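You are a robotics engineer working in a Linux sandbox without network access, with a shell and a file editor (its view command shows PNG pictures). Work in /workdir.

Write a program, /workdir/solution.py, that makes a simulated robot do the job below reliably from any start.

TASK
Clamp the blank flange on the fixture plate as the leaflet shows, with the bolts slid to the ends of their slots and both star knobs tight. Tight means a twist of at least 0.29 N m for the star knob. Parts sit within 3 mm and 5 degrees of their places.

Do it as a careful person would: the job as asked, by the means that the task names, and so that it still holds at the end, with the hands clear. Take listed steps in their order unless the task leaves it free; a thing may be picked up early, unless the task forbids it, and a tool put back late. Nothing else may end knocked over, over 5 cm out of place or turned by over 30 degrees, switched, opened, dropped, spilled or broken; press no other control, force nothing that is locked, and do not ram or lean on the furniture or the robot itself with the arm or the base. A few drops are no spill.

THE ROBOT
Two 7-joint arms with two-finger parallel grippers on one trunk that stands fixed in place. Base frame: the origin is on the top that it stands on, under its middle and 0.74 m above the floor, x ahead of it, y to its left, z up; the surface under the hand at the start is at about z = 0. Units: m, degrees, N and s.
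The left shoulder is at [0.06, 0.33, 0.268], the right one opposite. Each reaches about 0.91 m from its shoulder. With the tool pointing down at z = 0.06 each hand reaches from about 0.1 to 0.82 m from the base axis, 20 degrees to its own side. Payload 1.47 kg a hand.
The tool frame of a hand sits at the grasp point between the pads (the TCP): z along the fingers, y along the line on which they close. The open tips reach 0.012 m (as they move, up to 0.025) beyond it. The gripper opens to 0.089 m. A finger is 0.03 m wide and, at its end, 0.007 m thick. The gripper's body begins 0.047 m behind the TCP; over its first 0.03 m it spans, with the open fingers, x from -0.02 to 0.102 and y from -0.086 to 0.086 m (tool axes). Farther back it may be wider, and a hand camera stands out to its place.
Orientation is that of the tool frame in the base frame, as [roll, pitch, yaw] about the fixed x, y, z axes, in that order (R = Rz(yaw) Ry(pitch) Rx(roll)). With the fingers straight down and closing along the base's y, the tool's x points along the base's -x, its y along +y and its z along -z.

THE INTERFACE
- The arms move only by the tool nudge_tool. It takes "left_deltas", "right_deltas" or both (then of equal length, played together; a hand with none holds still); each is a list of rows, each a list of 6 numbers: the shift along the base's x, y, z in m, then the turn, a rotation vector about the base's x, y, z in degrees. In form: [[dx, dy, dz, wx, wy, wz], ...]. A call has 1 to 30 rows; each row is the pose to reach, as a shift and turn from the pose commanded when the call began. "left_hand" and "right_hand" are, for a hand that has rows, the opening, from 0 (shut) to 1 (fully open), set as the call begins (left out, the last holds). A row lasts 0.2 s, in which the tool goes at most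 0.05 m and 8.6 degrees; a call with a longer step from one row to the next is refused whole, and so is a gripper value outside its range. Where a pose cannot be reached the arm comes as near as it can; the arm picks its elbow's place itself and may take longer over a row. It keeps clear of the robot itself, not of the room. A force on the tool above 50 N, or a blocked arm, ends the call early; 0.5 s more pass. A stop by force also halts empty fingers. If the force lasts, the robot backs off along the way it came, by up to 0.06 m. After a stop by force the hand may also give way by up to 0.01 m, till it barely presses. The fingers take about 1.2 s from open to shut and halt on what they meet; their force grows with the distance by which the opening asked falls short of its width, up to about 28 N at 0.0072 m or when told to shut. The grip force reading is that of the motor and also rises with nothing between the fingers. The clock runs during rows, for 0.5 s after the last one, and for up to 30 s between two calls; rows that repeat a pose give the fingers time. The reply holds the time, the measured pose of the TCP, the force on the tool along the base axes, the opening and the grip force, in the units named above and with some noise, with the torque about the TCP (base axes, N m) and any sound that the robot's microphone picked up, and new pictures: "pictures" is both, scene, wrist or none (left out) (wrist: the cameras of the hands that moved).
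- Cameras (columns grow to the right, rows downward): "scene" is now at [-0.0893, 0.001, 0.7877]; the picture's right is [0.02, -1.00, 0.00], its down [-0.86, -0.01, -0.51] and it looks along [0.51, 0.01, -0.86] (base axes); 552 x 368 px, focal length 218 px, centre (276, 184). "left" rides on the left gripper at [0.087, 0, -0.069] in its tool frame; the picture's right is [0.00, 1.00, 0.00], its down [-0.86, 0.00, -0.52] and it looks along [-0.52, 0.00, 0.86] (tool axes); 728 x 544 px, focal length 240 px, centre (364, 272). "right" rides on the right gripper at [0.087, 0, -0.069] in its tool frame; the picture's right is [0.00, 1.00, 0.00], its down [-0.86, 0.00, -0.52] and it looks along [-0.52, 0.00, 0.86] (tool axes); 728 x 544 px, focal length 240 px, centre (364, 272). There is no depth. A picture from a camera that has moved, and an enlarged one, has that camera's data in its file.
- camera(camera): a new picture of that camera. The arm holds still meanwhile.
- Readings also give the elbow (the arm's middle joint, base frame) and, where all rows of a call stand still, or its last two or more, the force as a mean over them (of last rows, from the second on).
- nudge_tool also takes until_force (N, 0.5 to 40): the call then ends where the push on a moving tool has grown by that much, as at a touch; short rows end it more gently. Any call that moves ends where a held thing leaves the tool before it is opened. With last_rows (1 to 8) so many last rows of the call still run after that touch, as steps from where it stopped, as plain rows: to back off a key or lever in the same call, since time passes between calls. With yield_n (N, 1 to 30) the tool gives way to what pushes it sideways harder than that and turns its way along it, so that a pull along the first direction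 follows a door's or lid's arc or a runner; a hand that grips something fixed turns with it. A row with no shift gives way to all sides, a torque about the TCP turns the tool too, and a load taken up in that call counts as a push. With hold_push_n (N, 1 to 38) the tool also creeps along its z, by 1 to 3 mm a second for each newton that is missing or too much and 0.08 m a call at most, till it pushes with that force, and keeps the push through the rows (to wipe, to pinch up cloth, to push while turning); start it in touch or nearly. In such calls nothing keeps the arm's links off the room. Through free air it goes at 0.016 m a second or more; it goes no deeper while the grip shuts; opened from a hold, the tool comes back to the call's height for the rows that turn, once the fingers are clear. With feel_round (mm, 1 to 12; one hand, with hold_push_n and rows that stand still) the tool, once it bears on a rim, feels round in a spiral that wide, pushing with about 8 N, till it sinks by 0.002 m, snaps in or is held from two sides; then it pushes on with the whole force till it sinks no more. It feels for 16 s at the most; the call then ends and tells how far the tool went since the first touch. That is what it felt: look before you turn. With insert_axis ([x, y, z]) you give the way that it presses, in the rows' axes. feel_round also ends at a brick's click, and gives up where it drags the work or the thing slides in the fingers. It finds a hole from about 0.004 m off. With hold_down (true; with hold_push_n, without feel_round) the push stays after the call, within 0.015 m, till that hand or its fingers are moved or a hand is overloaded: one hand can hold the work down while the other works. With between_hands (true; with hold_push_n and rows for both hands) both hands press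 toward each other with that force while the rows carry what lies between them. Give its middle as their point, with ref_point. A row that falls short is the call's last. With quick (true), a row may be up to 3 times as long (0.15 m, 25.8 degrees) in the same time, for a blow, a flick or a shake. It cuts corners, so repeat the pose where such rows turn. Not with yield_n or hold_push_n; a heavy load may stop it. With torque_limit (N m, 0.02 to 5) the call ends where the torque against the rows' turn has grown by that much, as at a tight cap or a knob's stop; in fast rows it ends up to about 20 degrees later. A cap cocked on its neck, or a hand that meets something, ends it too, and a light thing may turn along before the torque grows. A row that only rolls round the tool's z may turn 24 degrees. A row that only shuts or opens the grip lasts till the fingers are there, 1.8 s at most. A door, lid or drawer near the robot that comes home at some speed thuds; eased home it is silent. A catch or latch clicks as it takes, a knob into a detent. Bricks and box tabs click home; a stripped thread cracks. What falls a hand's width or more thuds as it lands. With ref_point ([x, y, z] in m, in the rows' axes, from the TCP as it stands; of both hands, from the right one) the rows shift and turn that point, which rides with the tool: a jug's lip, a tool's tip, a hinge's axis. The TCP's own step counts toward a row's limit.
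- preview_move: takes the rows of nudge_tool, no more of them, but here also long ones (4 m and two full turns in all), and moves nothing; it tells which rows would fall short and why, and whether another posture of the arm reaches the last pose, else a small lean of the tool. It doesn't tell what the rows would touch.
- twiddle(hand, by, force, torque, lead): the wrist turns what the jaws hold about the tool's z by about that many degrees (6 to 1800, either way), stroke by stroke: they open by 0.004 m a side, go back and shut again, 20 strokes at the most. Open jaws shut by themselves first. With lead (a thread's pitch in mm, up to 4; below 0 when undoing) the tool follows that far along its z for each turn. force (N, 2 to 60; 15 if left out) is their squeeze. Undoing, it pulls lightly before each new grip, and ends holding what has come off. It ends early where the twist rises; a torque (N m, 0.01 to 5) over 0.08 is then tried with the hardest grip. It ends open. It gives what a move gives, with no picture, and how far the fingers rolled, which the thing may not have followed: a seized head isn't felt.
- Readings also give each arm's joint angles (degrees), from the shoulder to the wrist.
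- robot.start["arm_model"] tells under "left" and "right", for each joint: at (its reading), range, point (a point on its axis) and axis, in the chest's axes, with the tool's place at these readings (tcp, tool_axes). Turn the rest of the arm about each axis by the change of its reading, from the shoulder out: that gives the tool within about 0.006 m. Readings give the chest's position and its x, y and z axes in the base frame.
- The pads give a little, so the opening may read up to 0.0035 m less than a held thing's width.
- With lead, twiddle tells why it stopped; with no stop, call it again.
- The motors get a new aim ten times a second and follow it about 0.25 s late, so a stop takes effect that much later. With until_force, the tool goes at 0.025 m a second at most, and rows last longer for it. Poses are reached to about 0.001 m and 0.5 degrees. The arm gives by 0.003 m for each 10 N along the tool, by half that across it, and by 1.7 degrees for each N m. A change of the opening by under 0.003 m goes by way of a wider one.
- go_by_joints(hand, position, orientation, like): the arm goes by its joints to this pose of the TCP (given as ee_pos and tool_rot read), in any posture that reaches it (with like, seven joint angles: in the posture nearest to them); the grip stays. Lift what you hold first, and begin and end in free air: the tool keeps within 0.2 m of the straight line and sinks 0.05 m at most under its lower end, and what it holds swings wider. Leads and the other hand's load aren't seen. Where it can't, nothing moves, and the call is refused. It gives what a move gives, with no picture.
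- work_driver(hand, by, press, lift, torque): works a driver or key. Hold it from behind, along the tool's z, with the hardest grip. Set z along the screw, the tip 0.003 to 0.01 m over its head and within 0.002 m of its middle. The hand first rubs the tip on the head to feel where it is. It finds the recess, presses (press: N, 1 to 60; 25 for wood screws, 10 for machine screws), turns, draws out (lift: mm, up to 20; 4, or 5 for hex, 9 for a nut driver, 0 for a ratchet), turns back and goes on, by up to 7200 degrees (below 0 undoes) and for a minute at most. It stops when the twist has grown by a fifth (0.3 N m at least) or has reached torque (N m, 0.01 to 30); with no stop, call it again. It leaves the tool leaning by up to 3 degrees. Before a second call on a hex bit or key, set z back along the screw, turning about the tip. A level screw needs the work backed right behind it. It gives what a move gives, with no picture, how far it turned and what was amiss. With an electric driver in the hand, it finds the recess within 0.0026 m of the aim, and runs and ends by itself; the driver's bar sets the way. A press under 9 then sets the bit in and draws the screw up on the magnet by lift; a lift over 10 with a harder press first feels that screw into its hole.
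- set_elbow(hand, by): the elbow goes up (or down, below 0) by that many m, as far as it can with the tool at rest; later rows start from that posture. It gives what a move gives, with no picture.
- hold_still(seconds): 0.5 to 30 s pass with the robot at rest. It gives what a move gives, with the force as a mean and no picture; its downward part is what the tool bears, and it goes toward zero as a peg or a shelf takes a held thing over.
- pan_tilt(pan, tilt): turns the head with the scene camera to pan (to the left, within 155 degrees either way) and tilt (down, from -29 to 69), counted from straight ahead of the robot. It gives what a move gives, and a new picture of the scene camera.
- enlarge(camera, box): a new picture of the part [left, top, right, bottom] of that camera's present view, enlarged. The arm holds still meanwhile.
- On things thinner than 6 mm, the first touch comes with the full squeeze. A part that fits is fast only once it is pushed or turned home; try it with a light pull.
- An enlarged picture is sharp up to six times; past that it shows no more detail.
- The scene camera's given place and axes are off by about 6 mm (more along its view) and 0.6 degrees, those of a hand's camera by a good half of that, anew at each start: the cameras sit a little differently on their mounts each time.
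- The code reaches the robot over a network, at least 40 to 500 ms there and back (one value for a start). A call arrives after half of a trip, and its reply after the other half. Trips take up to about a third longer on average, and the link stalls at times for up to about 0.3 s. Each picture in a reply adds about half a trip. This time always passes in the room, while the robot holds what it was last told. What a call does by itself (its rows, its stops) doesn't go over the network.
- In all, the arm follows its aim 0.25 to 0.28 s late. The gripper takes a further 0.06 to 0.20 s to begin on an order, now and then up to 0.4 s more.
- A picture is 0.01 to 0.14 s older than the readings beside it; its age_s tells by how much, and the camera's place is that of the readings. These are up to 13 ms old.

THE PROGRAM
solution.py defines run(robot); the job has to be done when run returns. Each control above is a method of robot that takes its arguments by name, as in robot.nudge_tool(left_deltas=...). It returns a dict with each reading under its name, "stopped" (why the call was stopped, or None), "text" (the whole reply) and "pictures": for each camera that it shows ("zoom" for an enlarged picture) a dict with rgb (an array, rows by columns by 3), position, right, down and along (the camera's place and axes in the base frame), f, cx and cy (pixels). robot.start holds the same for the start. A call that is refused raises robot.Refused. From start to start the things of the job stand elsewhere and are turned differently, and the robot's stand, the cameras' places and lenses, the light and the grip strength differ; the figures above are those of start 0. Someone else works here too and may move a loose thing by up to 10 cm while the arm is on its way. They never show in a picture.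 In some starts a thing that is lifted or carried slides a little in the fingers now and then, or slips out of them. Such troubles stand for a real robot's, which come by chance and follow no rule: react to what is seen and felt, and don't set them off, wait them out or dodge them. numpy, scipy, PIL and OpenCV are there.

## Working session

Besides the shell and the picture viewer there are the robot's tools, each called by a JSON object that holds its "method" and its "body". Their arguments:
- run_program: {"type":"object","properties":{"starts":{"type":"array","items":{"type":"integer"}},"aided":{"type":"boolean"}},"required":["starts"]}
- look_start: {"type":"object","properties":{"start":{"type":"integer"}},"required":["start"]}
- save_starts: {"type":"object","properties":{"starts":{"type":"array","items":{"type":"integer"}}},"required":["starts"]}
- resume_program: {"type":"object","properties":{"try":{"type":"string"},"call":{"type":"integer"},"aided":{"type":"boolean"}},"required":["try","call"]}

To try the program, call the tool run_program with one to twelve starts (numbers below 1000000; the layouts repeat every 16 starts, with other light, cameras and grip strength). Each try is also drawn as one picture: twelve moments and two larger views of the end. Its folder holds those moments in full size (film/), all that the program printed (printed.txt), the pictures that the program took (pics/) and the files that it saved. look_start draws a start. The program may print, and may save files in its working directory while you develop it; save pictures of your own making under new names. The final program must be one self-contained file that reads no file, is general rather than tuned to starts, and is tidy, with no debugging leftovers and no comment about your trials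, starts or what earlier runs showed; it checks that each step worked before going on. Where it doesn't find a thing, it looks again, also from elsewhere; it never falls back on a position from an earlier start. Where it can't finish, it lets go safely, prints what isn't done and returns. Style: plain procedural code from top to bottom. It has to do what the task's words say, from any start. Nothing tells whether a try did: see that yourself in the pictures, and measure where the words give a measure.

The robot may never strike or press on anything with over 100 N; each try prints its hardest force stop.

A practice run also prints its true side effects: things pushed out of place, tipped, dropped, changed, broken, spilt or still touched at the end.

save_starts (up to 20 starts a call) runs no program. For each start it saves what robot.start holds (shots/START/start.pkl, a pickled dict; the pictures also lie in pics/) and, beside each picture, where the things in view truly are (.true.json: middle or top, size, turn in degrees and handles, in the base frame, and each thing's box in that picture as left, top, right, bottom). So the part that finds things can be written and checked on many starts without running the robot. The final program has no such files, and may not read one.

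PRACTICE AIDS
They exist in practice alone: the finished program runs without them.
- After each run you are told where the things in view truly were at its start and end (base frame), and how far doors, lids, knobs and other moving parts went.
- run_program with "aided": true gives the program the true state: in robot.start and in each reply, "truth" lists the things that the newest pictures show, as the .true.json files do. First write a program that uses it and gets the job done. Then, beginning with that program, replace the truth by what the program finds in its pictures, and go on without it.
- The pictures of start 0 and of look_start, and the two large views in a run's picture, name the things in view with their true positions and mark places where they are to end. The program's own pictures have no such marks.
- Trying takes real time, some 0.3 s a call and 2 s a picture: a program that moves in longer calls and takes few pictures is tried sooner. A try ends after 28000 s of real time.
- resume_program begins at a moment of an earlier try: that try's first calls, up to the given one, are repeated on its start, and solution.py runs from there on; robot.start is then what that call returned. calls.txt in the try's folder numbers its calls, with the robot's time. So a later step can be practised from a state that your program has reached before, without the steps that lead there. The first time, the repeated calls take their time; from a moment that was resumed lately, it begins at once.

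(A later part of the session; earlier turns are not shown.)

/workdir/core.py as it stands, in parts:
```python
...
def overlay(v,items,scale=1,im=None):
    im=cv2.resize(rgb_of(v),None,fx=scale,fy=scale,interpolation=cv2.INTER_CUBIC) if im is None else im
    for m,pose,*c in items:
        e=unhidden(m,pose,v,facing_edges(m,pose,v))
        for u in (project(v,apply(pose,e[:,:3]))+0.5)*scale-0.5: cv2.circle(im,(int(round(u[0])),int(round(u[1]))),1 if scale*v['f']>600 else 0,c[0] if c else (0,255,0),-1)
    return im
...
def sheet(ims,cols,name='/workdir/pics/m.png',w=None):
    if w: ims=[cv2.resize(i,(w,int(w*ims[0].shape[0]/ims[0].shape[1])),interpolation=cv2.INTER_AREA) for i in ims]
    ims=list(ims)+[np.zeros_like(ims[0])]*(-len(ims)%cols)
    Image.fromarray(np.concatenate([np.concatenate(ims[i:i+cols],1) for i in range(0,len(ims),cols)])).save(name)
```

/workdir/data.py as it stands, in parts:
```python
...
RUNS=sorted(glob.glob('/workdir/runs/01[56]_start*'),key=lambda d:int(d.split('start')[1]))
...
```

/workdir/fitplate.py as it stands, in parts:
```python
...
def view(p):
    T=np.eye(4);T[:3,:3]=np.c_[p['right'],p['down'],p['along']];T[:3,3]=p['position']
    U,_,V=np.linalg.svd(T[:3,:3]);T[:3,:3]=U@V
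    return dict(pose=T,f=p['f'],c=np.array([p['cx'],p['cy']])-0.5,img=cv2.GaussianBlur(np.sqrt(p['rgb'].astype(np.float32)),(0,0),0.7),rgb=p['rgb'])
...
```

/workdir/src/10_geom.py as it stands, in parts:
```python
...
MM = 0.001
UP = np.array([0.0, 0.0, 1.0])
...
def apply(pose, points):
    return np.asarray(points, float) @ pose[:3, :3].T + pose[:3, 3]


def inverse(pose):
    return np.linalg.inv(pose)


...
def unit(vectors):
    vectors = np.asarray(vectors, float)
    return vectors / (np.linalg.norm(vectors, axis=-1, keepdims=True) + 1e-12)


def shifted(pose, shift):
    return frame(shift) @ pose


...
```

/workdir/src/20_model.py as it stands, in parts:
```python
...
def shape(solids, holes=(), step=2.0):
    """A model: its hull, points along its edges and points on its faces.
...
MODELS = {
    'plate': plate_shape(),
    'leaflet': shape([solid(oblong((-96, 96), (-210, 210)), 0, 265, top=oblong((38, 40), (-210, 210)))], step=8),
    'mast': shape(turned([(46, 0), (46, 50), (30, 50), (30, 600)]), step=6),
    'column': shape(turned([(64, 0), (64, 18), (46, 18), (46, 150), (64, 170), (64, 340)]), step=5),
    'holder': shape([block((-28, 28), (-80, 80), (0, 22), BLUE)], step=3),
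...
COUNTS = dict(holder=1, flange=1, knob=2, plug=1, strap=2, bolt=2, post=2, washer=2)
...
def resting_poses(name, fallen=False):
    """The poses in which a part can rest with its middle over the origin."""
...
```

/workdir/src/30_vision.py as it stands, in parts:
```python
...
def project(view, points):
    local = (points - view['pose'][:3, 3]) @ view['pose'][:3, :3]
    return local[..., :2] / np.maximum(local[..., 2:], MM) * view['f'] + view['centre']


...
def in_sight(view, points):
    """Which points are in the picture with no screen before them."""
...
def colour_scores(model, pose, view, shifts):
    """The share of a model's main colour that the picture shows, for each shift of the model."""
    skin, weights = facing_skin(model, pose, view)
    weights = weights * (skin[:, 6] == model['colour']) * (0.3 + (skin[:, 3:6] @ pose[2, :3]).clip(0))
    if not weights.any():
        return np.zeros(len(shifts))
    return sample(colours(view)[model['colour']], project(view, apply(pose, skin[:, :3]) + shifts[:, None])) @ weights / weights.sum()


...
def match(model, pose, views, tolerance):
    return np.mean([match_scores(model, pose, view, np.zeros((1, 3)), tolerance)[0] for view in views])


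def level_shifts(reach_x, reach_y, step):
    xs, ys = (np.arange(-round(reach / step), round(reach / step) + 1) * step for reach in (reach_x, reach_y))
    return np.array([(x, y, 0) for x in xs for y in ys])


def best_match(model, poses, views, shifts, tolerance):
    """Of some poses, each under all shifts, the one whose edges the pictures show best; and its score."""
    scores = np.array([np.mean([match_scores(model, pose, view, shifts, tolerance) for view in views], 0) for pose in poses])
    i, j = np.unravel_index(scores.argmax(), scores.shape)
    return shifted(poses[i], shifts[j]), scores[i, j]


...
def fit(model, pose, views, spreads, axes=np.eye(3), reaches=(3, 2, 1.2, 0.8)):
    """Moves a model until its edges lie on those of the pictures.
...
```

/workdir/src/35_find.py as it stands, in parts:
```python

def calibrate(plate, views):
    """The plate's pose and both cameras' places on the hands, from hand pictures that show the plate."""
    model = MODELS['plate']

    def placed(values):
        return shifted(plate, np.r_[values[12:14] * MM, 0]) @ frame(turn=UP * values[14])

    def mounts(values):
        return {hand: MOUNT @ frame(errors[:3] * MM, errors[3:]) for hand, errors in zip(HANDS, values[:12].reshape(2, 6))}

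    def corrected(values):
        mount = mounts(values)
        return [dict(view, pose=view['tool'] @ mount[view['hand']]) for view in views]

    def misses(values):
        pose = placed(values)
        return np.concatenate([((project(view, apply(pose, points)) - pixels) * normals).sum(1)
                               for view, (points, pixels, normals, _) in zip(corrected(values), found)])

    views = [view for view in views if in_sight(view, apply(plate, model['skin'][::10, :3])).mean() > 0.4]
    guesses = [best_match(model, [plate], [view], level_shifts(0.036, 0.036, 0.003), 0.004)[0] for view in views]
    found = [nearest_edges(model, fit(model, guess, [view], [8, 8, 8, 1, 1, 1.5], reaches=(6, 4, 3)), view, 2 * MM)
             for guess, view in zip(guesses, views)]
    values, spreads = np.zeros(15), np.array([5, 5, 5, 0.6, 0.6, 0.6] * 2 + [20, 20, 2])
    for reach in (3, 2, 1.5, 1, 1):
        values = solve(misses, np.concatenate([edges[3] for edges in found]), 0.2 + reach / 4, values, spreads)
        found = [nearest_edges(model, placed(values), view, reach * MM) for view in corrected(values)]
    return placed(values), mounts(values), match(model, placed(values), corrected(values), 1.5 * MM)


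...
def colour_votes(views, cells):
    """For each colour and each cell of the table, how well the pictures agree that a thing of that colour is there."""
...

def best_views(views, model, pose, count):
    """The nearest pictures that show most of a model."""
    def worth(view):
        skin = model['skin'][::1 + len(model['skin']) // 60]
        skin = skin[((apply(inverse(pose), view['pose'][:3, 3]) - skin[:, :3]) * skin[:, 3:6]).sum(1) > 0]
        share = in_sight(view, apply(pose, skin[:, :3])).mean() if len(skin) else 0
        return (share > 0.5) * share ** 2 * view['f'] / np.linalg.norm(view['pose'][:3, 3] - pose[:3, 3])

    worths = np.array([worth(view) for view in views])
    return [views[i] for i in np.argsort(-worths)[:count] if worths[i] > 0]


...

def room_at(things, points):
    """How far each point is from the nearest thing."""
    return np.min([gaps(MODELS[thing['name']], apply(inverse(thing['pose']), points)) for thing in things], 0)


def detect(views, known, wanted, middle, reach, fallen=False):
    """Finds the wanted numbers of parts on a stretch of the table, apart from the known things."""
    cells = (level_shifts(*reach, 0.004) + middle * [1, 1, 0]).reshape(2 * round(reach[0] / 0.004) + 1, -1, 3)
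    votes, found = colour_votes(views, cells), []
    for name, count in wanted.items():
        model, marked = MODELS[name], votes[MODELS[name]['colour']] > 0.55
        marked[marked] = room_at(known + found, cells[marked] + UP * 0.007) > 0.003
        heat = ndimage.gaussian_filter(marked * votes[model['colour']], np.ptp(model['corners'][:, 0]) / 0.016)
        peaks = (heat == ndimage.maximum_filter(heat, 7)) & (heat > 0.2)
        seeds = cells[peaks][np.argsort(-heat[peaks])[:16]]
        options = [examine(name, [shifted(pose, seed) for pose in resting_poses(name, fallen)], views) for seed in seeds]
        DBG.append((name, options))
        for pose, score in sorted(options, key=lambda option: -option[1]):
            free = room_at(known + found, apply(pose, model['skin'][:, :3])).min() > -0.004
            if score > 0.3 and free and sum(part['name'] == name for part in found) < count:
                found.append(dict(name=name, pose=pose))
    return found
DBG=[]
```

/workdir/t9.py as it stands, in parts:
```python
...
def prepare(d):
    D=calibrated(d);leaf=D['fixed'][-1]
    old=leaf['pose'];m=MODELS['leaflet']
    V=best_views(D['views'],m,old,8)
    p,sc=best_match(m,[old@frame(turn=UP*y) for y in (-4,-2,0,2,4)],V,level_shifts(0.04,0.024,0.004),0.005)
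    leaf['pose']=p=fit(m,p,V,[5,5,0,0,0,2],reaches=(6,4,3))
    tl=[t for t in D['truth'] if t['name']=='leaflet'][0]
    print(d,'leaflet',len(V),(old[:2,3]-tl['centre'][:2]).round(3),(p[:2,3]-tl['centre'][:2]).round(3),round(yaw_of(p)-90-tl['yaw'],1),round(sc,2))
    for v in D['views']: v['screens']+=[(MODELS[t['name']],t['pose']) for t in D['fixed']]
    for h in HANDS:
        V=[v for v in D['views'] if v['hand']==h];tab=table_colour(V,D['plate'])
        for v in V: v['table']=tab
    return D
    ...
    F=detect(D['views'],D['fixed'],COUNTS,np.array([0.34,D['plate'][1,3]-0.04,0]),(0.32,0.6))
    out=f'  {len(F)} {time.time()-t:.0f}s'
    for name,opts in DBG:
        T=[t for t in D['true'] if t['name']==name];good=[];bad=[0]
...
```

View /workdir/pics/m.png

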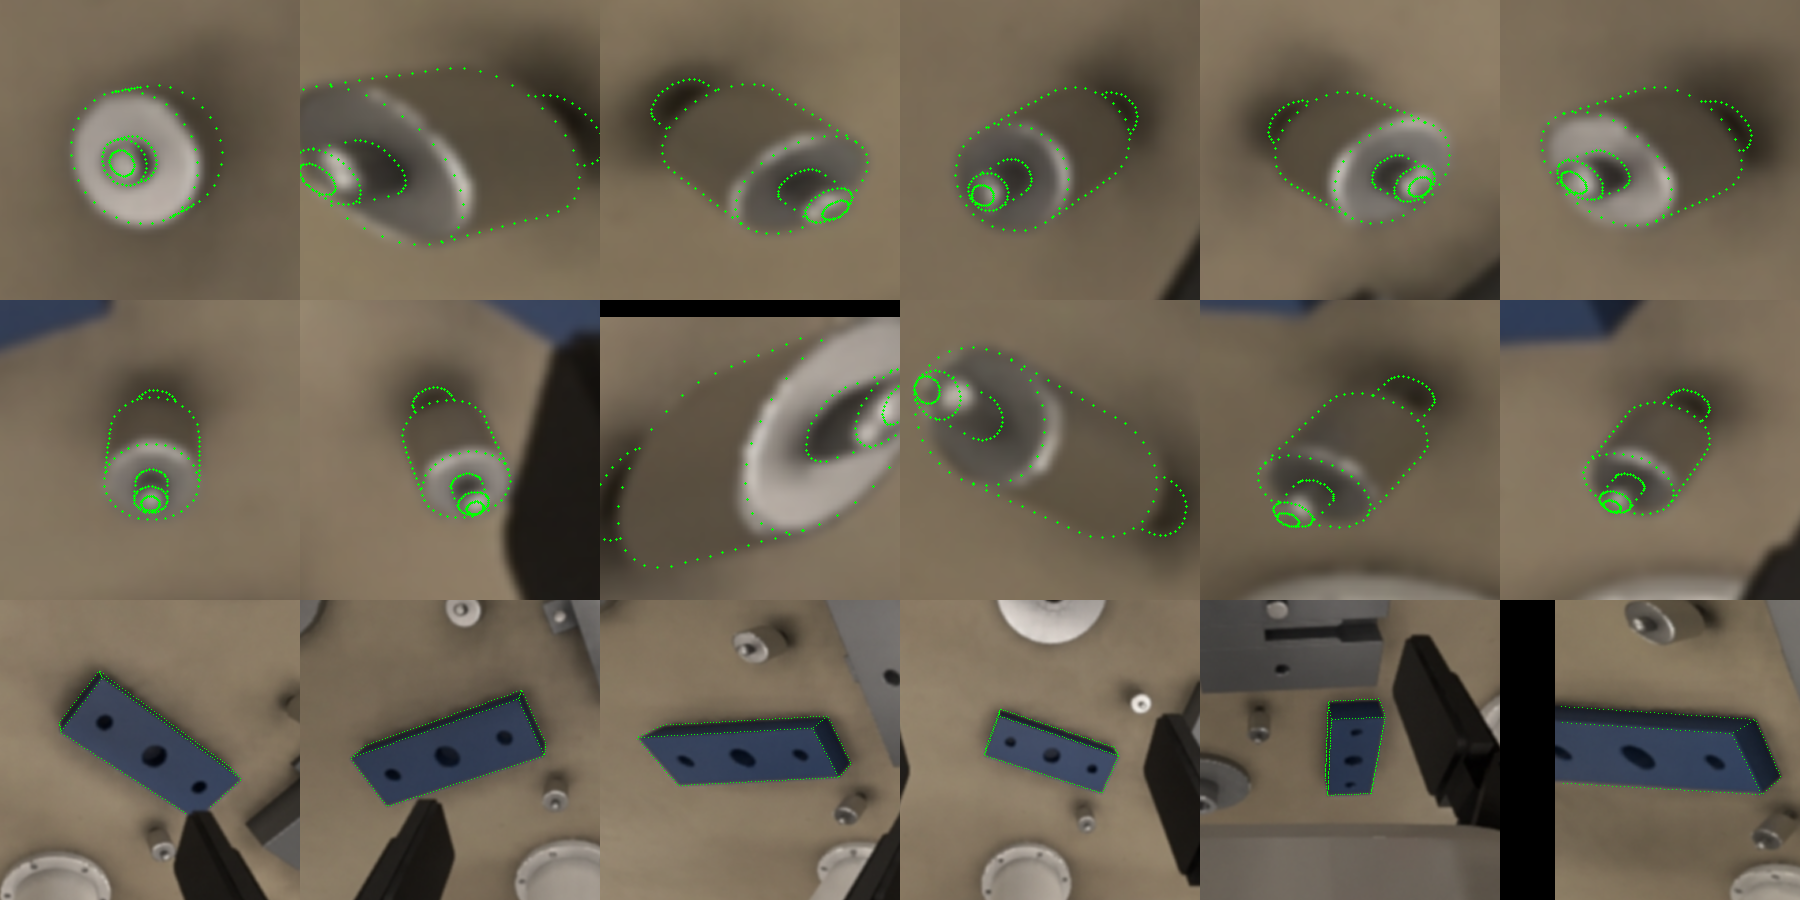

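```bash
cd /workdir && python3 - <<'E'
s=open('src/30_vision.py').read()
s=s.replace("(0.3 + (skin[:, 3:6] @ pose[2, :3]).clip(0))","(0.05 + (skin[:, 3:6] @ pose[2, :3]).clip(0))")
s=s.replace('''    local = (points - view['pose'][:3, 3]) @ view['pose'][:3, :3]
    return local[..., :2] / np.maximum(local[..., 2:], MM) * view['f'] + view['centre']''','''    x, y, z = view['pose'][:3, :3].T @ (points.reshape(-1, 3).T - view['pose'][:3, 3:])
    scale = view['f'] / np.maximum(z, MM)
    return np.stack([x * scale + view['centre'][0], y * scale + view['centre'][1]], 1).reshape(*points.shape[:-1], 2)''')
open('src/30_vision.py','w').write(s)
s=open('src/35_find.py').read()
a=s.index('def best_views');b=s.index('def room_at')
s=s[:a]+'''def share_seen(view, model, pose):
    """How much of the side of a model that faces a camera is in its picture."""
    skin = model['skin'][::1 + len(model['skin']) // 80]
    skin = skin[((apply(inverse(pose), view['pose'][:3, 3]) - skin[:, :3]) * skin[:, 3:6]).sum(1) > 0]
    return in_sight(view, apply(pose, skin[:, :3])).sum() / max(len(skin), 1)


def best_views(views, model, pose, count):
    """Pictures that show much of a model, from near and from different sides."""
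    rays = np.array([view['pose'][:3, 3] - apply(pose, model['middle']) for view in views]).reshape(-1, 3)
    shares = np.array([share_seen(view, model, pose) for view in views])
    worths, chosen = (shares > 0.35) * shares ** 2 * [view['f'] for view in views] / np.linalg.norm(rays, axis=1), []
    while len(chosen) < count and worths.any():
        best = worths.argmax()
        chosen.append(views[best])
        worths *= np.minimum(np.linalg.norm(unit(rays) - unit(rays[best]), axis=1) / 0.8, 1)
    return chosen


def examine(name, poses, views, reach):
    """The best fit of a resting part near some poses, and its score."""
    model = MODELS[name]
    views = best_views(views, model, poses[0], 4)
    if not views:
        return poses[0], 0.0
    pose, _ = best_match(model, poses, views, level_shifts(reach, reach, reach / 8), max(0.002, reach / 7))
    pose = fit(model, pose, views, [3, 3, 0, 0, 0, 8], reaches=(max(3, reach / 7 / MM), 2, 1.2, 0.8))
    return pose, match(model, pose, views, 0.002) / USUAL_SCORE.get(name, 0.65)


'''+s[b:]
a=s.index('def detect')
s=s[:a]+'''def detect(views, known, wanted, middle, reach, fallen=False):
    """Finds the wanted numbers of parts on a stretch of the table, apart from the known things."""
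    cells = (level_shifts(*reach, 0.004) + middle * [1, 1, 0]).reshape(2 * round(reach[0] / 0.004) + 1, -1, 3)
    votes, found = colour_votes(views, cells), []
    for names in (('holder', 'flange', 'knob', 'plug', 'strap'), ('bolt', 'post', 'washer')):
        options = []
        for name in wanted.keys() & names:
            model, rests = MODELS[name], resting_poses(name, fallen)
            size = np.hypot(*apply(rests[0], model['corners']).T[:2]).max()
            marked = votes[model['colour']] > 0.55
            marked[marked] = room_at(known + found, cells[marked] + UP * 0.007) > 0.003
            heat = ndimage.gaussian_filter(marked * votes[model['colour']], size / 0.009)
            peaks = (heat == ndimage.maximum_filter(heat, 7)) & (heat > 0.2)
            for seed in cells[peaks][np.argsort(-heat[peaks])[:14]]:
                options.append((name, *examine(name, [shifted(pose, seed) for pose in rests], views, max(0.016, size / 3))))
        DBG.extend(options)
        for name, pose, score in sorted(options, key=lambda option: -option[2]):
            free = room_at(known + found, apply(pose, MODELS[name]['skin'][:, :3])).min() > -0.004
            if score > 0.55 and free and sum(part['name'] == name for part in found) < wanted[name]:
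                found.append(dict(name=name, pose=pose))
    return found
DBG=[]
'''
s=s.replace('''

def calibrate''','''

# ---------------------------------------------------------------- recognising

USUAL_SCORE = dict(bolt=0.47, post=0.5)


def calibrate''',1)
open('src/35_find.py','w').write(s)
s=open('t9.py').read()
s=s.replace("for name,opts in DBG:","for name in COUNTS:\n        opts=[o[1:] for o in DBG if o[0]==name]")
s=s.replace("    print(d,'leaflet'","    if np.linalg.norm(p[:2,3]-tl['centre'][:2])>0.006:print(d,'leaflet'")
s=s.replace("""out=f'  {len(F)} ""","""ok=sum(any(t['name']==f['name'] and np.linalg.norm(t['pose'][:2,3]-f['pose'][:2,3])<0.004 for t in D['true']) for f in F);out=f'{d[-3:]} {len(F)}/{ok} """)
open('t9.py','w').write(s)
E
export OMP_NUM_THREADS=1 OPENBLAS_NUM_THREADS=1; (python3 t9.py 0 > a.txt & python3 t9.py 1 > b.txt; wait); cat a.txt b.txt
```

```text
rt0 13/13 28s | holder 1.29(0.3,-0) x0.00 | flange 1.17(0.4,0) x0.00 | knob 0.90(1.0,-1) 0.86(0.4,-1) x0.00 | plug 1.16(0.1,-0) x0.00 | strap 1.09(0.5,-0) 1.03(0.2,0) x0.14 | bolt 0.99(0.5,1) 1.11(0.6,0) x0.25 | post 0.85(0.3,0) 0.68(0.2,0) x0.32 | washer 0.98(1.0,0) 0.86(0.3,-0) x0.73
t34 13/13 29s | holder 1.14(0.7,-0) x0.00 | flange 1.08(0.7,-0) x0.02 | knob 1.04(0.7,0) 0.86(0.9,-1) x0.00 | plug 1.14(0.1,-0) x0.00 | strap 0.97(1.5,0) 0.99(0.3,0) x0.15 | bolt 0.81(0.6,-2) 1.12(1.2,2) x0.28 | post 0.80(0.6,-0) 0.75(0.7,-0) x0.33 | washer 1.03(0.4,-0) 1.00(0.7,0) x0.88
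t68 12/12 29s | holder 1.19(0.6,-0) x0.00 | flange 0.88(1.6,0) x0.02 | knob 0.99(0.4,1) 1.04(0.6,-0) x0.00 | plug 0.93(0.5,0) x0.00 | strap 1.05(0.7,-0) 1.05(0.1,-0) x0.10 | bolt 1.05(0.4,1) 1.01(0.4,1) x0.15 | post 0.49(0.7,-0) 0.80(0.6,0) x0.52 | washer 1.00(0.5,-0) 1.02(0.8,-0) x0.98
102 13/13 28s | holder 1.10(0.3,0) x0.00 | flange 1.05(0.6,-0) x0.00 | knob 0.99(0.8,-1) 0.96(0.2,-1) x0.00 | plug 0.96(0.9,0) x0.03 | strap 1.00(0.4,-0) 0.99(0.6,-0) x0.12 | bolt 0.79(0.4,1) 0.96(0.4,-1) x0.11 | post 0.65(0.5,0) 0.63(1.0,0) x0.37 | washer 0.92(0.7,0) 1.01(0.7,0) x0.70
/workdir/runs/016_start136 leaflet 5 [ 0.024 -0.007] [ 0.006 -0.001] -0.5 0.81
136 13/13 32s | holder 1.22(0.1,0) x0.00 | flange 1.05(0.4,-0) x0.02 | knob 0.96(0.2,-1) 0.92(0.6,0) x0.00 | plug 1.01(0.6,-0) x0.00 | strap 0.79(0.6,0) 0.95(0.6,0) x0.20 | bolt 0.91(0.7,3) 1.03(0.2,1) x0.27 | post 0.77(0.1,0) 0.67(0.4,-0) x0.49 | washer 1.06(0.3,-0) 0.72(0.9,-0) x0.65
170 12/12 37s | holder 1.20(0.2,0) x0.00 | flange 1.06(0.3,0) x0.08 | knob 0.86(0.8,1) 0.66(1.7,-3) x0.00 | plug 1.07(0.7,0) x0.00 | strap 0.81(1.4,0) 0.85(0.7,-0) x0.21 | bolt 1.00(0.5,-0) 0.89(0.9,-2) x0.32 | post 0.96(0.5,-0) 0.75(1.4,-0) x0.41 | washer 1.09(0.6,-0) x0.61
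204 13/13 27s | holder 1.26(0.3,0) x0.00 | flange 1.08(0.8,0) x0.00 | knob 0.90(0.4,0) 1.14(0.2,-0) x0.00 | plug 0.88(0.3,-0) x0.00 | strap 0.95(0.1,-0) 0.88(0.6,-0) x0.14 | bolt 1.08(0.6,-2) 1.18(0.3,0) x0.41 | post 0.84(0.1,0) 0.82(0.4,0) x0.36 | washer 0.78(0.5,-0) 0.96(0.8,-0) x0.65
238 13/13 28s | holder 1.27(0.4,0) x0.00 | flange 1.16(0.6,0) x0.00 | knob 0.99(0.6,0) 1.08(0.9,-0) x0.00 | plug 1.07(0.6,0) x0.00 | strap 1.18(0.6,1) 1.09(0.5,-1) x0.11 | bolt 0.90(0.6,2) 0.99(0.4,-1) x0.14 | post 0.90(0.6,-0) 0.78(0.7,0) x0.41 | washer 0.85(0.3,-0) 1.12(0.4,-0) x0.81
t17 13/13 34s | holder 1.21(0.3,-0) x0.00 | flange 1.15(0.4,0) x0.00 | knob 0.83(0.7,0) 0.80(0.0,1) x0.00 | plug 1.10(1.1,-0) x0.00 | strap 1.09(1.2,-0) 1.09(1.0,0) x0.14 | bolt 0.88(1.1,-0) 1.02(0.4,1) x0.19 | post 0.86(0.6,0) 0.88(0.4,-0) x0.42 | washer 0.79(0.3,0) 0.95(1.3,0) x0.74
t51 13/13 31s | holder 1.26(0.4,-0) x0.00 | flange 1.11(0.4,-0) x0.00 | knob 1.05(0.7,-1) 0.73(2.3,-1) x0.00 | plug 0.77(0.1,-0) x0.00 | strap 1.01(0.7,0) 0.98(0.4,1) x0.15 | bolt 0.96(0.3,2) 1.06(0.6,-0) x0.23 | post 0.81(0.6,0) 0.81(0.5,0) x0.30 | washer 0.70(1.2,0) 0.90(0.5,0) x0.65
t85 13/13 28s | holder 1.19(0.0,-0) x0.00 | flange 1.07(0.3,-0) x0.00 | knob 0.76(1.2,-2) 0.87(0.5,1) x0.00 | plug 0.81(0.8,-0) x0.00 | strap 0.99(0.1,-0) 0.91(0.6,-0) x0.12 | bolt 0.93(0.1,-0) 1.03(0.6,-1) x0.10 | post 0.79(0.5,0) 0.79(0.2,-0) x0.24 | washer 0.80(0.6,0) 0.87(1.1,-0) x0.74
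119 13/13 31s | holder 1.37(0.3,0) x0.00 | flange 1.19(0.1,0) x0.02 | knob 0.86(0.6,0) 0.77(1.0,-1) x0.00 | plug 0.95(0.4,0) x0.00 | strap 0.82(1.4,2) 1.11(0.3,0) x0.18 | bolt 0.90(0.5,0) 0.96(0.6,1) x0.33 | post 0.78(0.2,-0) 0.79(0.3,0) x0.32 | washer 0.98(0.2,0) 0.64(1.0,0) x0.80
153 13/13 33s | holder 1.30(0.4,-0) x0.00 | flange 1.15(0.3,0) x0.04 | knob 0.78(0.3,1) 0.91(1.2,1) x0.00 | plug 1.15(0.1,0) x0.00 | strap 0.90(0.7,-0) 1.05(0.7,-0) x0.20 | bolt 0.91(0.6,0) 1.07(0.8,-1) x0.18 | post 0.88(0.1,0) 0.84(0.2,-0) x0.44 | washer 0.81(0.4,-0) 0.99(0.3,0) x0.70
187 13/13 30s | holder 1.31(0.2,0) x0.00 | flange 1.15(0.4,-0) x0.16 | knob 1.05(0.9,-0) 0.83(1.1,-0) x0.00 | plug 0.90(0.3,-0) x0.00 | strap 0.85(0.9,-0) 0.95(0.4,0) x0.12 | bolt 0.92(0.6,0) 1.14(0.1,-1) x0.18 | post 0.86(0.4,0) 0.63(0.6,-0) x0.50 | washer 0.95(1.2,-0) 1.03(0.7,-0) x0.74
221 13/13 30s | holder 1.15(0.3,-0) x0.00 | flange 1.01(0.8,0) x0.00 | knob 0.95(0.5,-0) 0.84(0.8,-1) x0.00 | plug 1.19(0.4,0) x0.00 | strap 1.07(0.5,-0) 0.92(0.4,0) x0.14 | bolt 0.76(0.9,0) 1.10(0.4,0) x0.25 | post 0.75(0.3,0) 0.78(0.6,-0) x0.37 | washer 0.88(0.5,0) 0.74(0.7,-0) x0.73
255 12/12 34s | holder 1.24(0.3,-0) x0.00 | flange 1.03(0.5,-0) x0.00 | knob 1.01(0.7,0) 0.93(0.8,1) x0.00 | plug 0.87(1.0,-0) x0.00 | strap 0.81(0.9,0) 0.82(0.7,-0) x0.15 | bolt 0.77(0.6,0) 0.99(1.2,1) x0.02 | post 0.89(1.1,-0) 0.43(0.4,0) x0.39 | washer 0.80(0.3,-0) 0.80(0.9,0) x0.83
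```

```bash
cd /workdir && cat > t11.py <<'E'
from t9 import *
ims=[]
def crops(name,pose,D,txt):
    m=MODELS[name];V=best_views(D['views'],m,pose,4)
    for v in (V+V[-1:]*4)[:4]:
        c=project(v,apply(pose,m['middle']));h=30;s=110/h
        im=overlay(v,[(m,pose)],s);im=np.pad(im,((110,110),(110,110),(0,0)));c=(c*s).astype(int).clip(0)
        im=im[c[1]:c[1]+220,c[0]:c[0]+220].copy();im=np.pad(im,((0,220-im.shape[0]),(0,220-im.shape[1]),(0,0)));cv2.putText(im,txt+' %.2f'%match(m,pose,[v],0.002),(2,15),0,0.45,(255,255,0));ims.append(im)
for k in (4,10,15,2):
    d=RUNS[k];D=prepare(d);DBG.clear()
    F=detect(D['views'],D['fixed'],COUNTS,np.array([0.34,D['plate'][1,3]-0.04,0]),(0.32,0.6))
    for n,p,s in DBG:
        if n=='washer' and s>0.6 and not any(t['name']==n and np.linalg.norm(t['pose'][:2,3]-p[:2,3])<0.004 for t in D['true']): crops(n,p,D,f'{k} false {n} {s:.2f}');print(k,p[:2,3]-D['plate'][:2,3],s)
    for t in D['true']:
        if not any(t['name']==f['name'] and np.linalg.norm(t['pose'][:2,3]-f['pose'][:2,3])<0.004 for f in F): crops(t['name'],t['pose'],D,f'{k} missed')
sheet(ims,8)
E
python3 t11.py
```

```text
4 [ 0.1896 -0.1543] 0.6053729734544631
4 [-0.3052 -0.1663] 0.9817677945740837
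10 [-0.2453  0.5186] 0.6137688933971861
15 [-0.3009  0.021 ] 0.8302206943543753
15 [-0.2436 -0.2583] 0.6075678126695426
2 [-0.3037 -0.1684] 0.877969395679054
```

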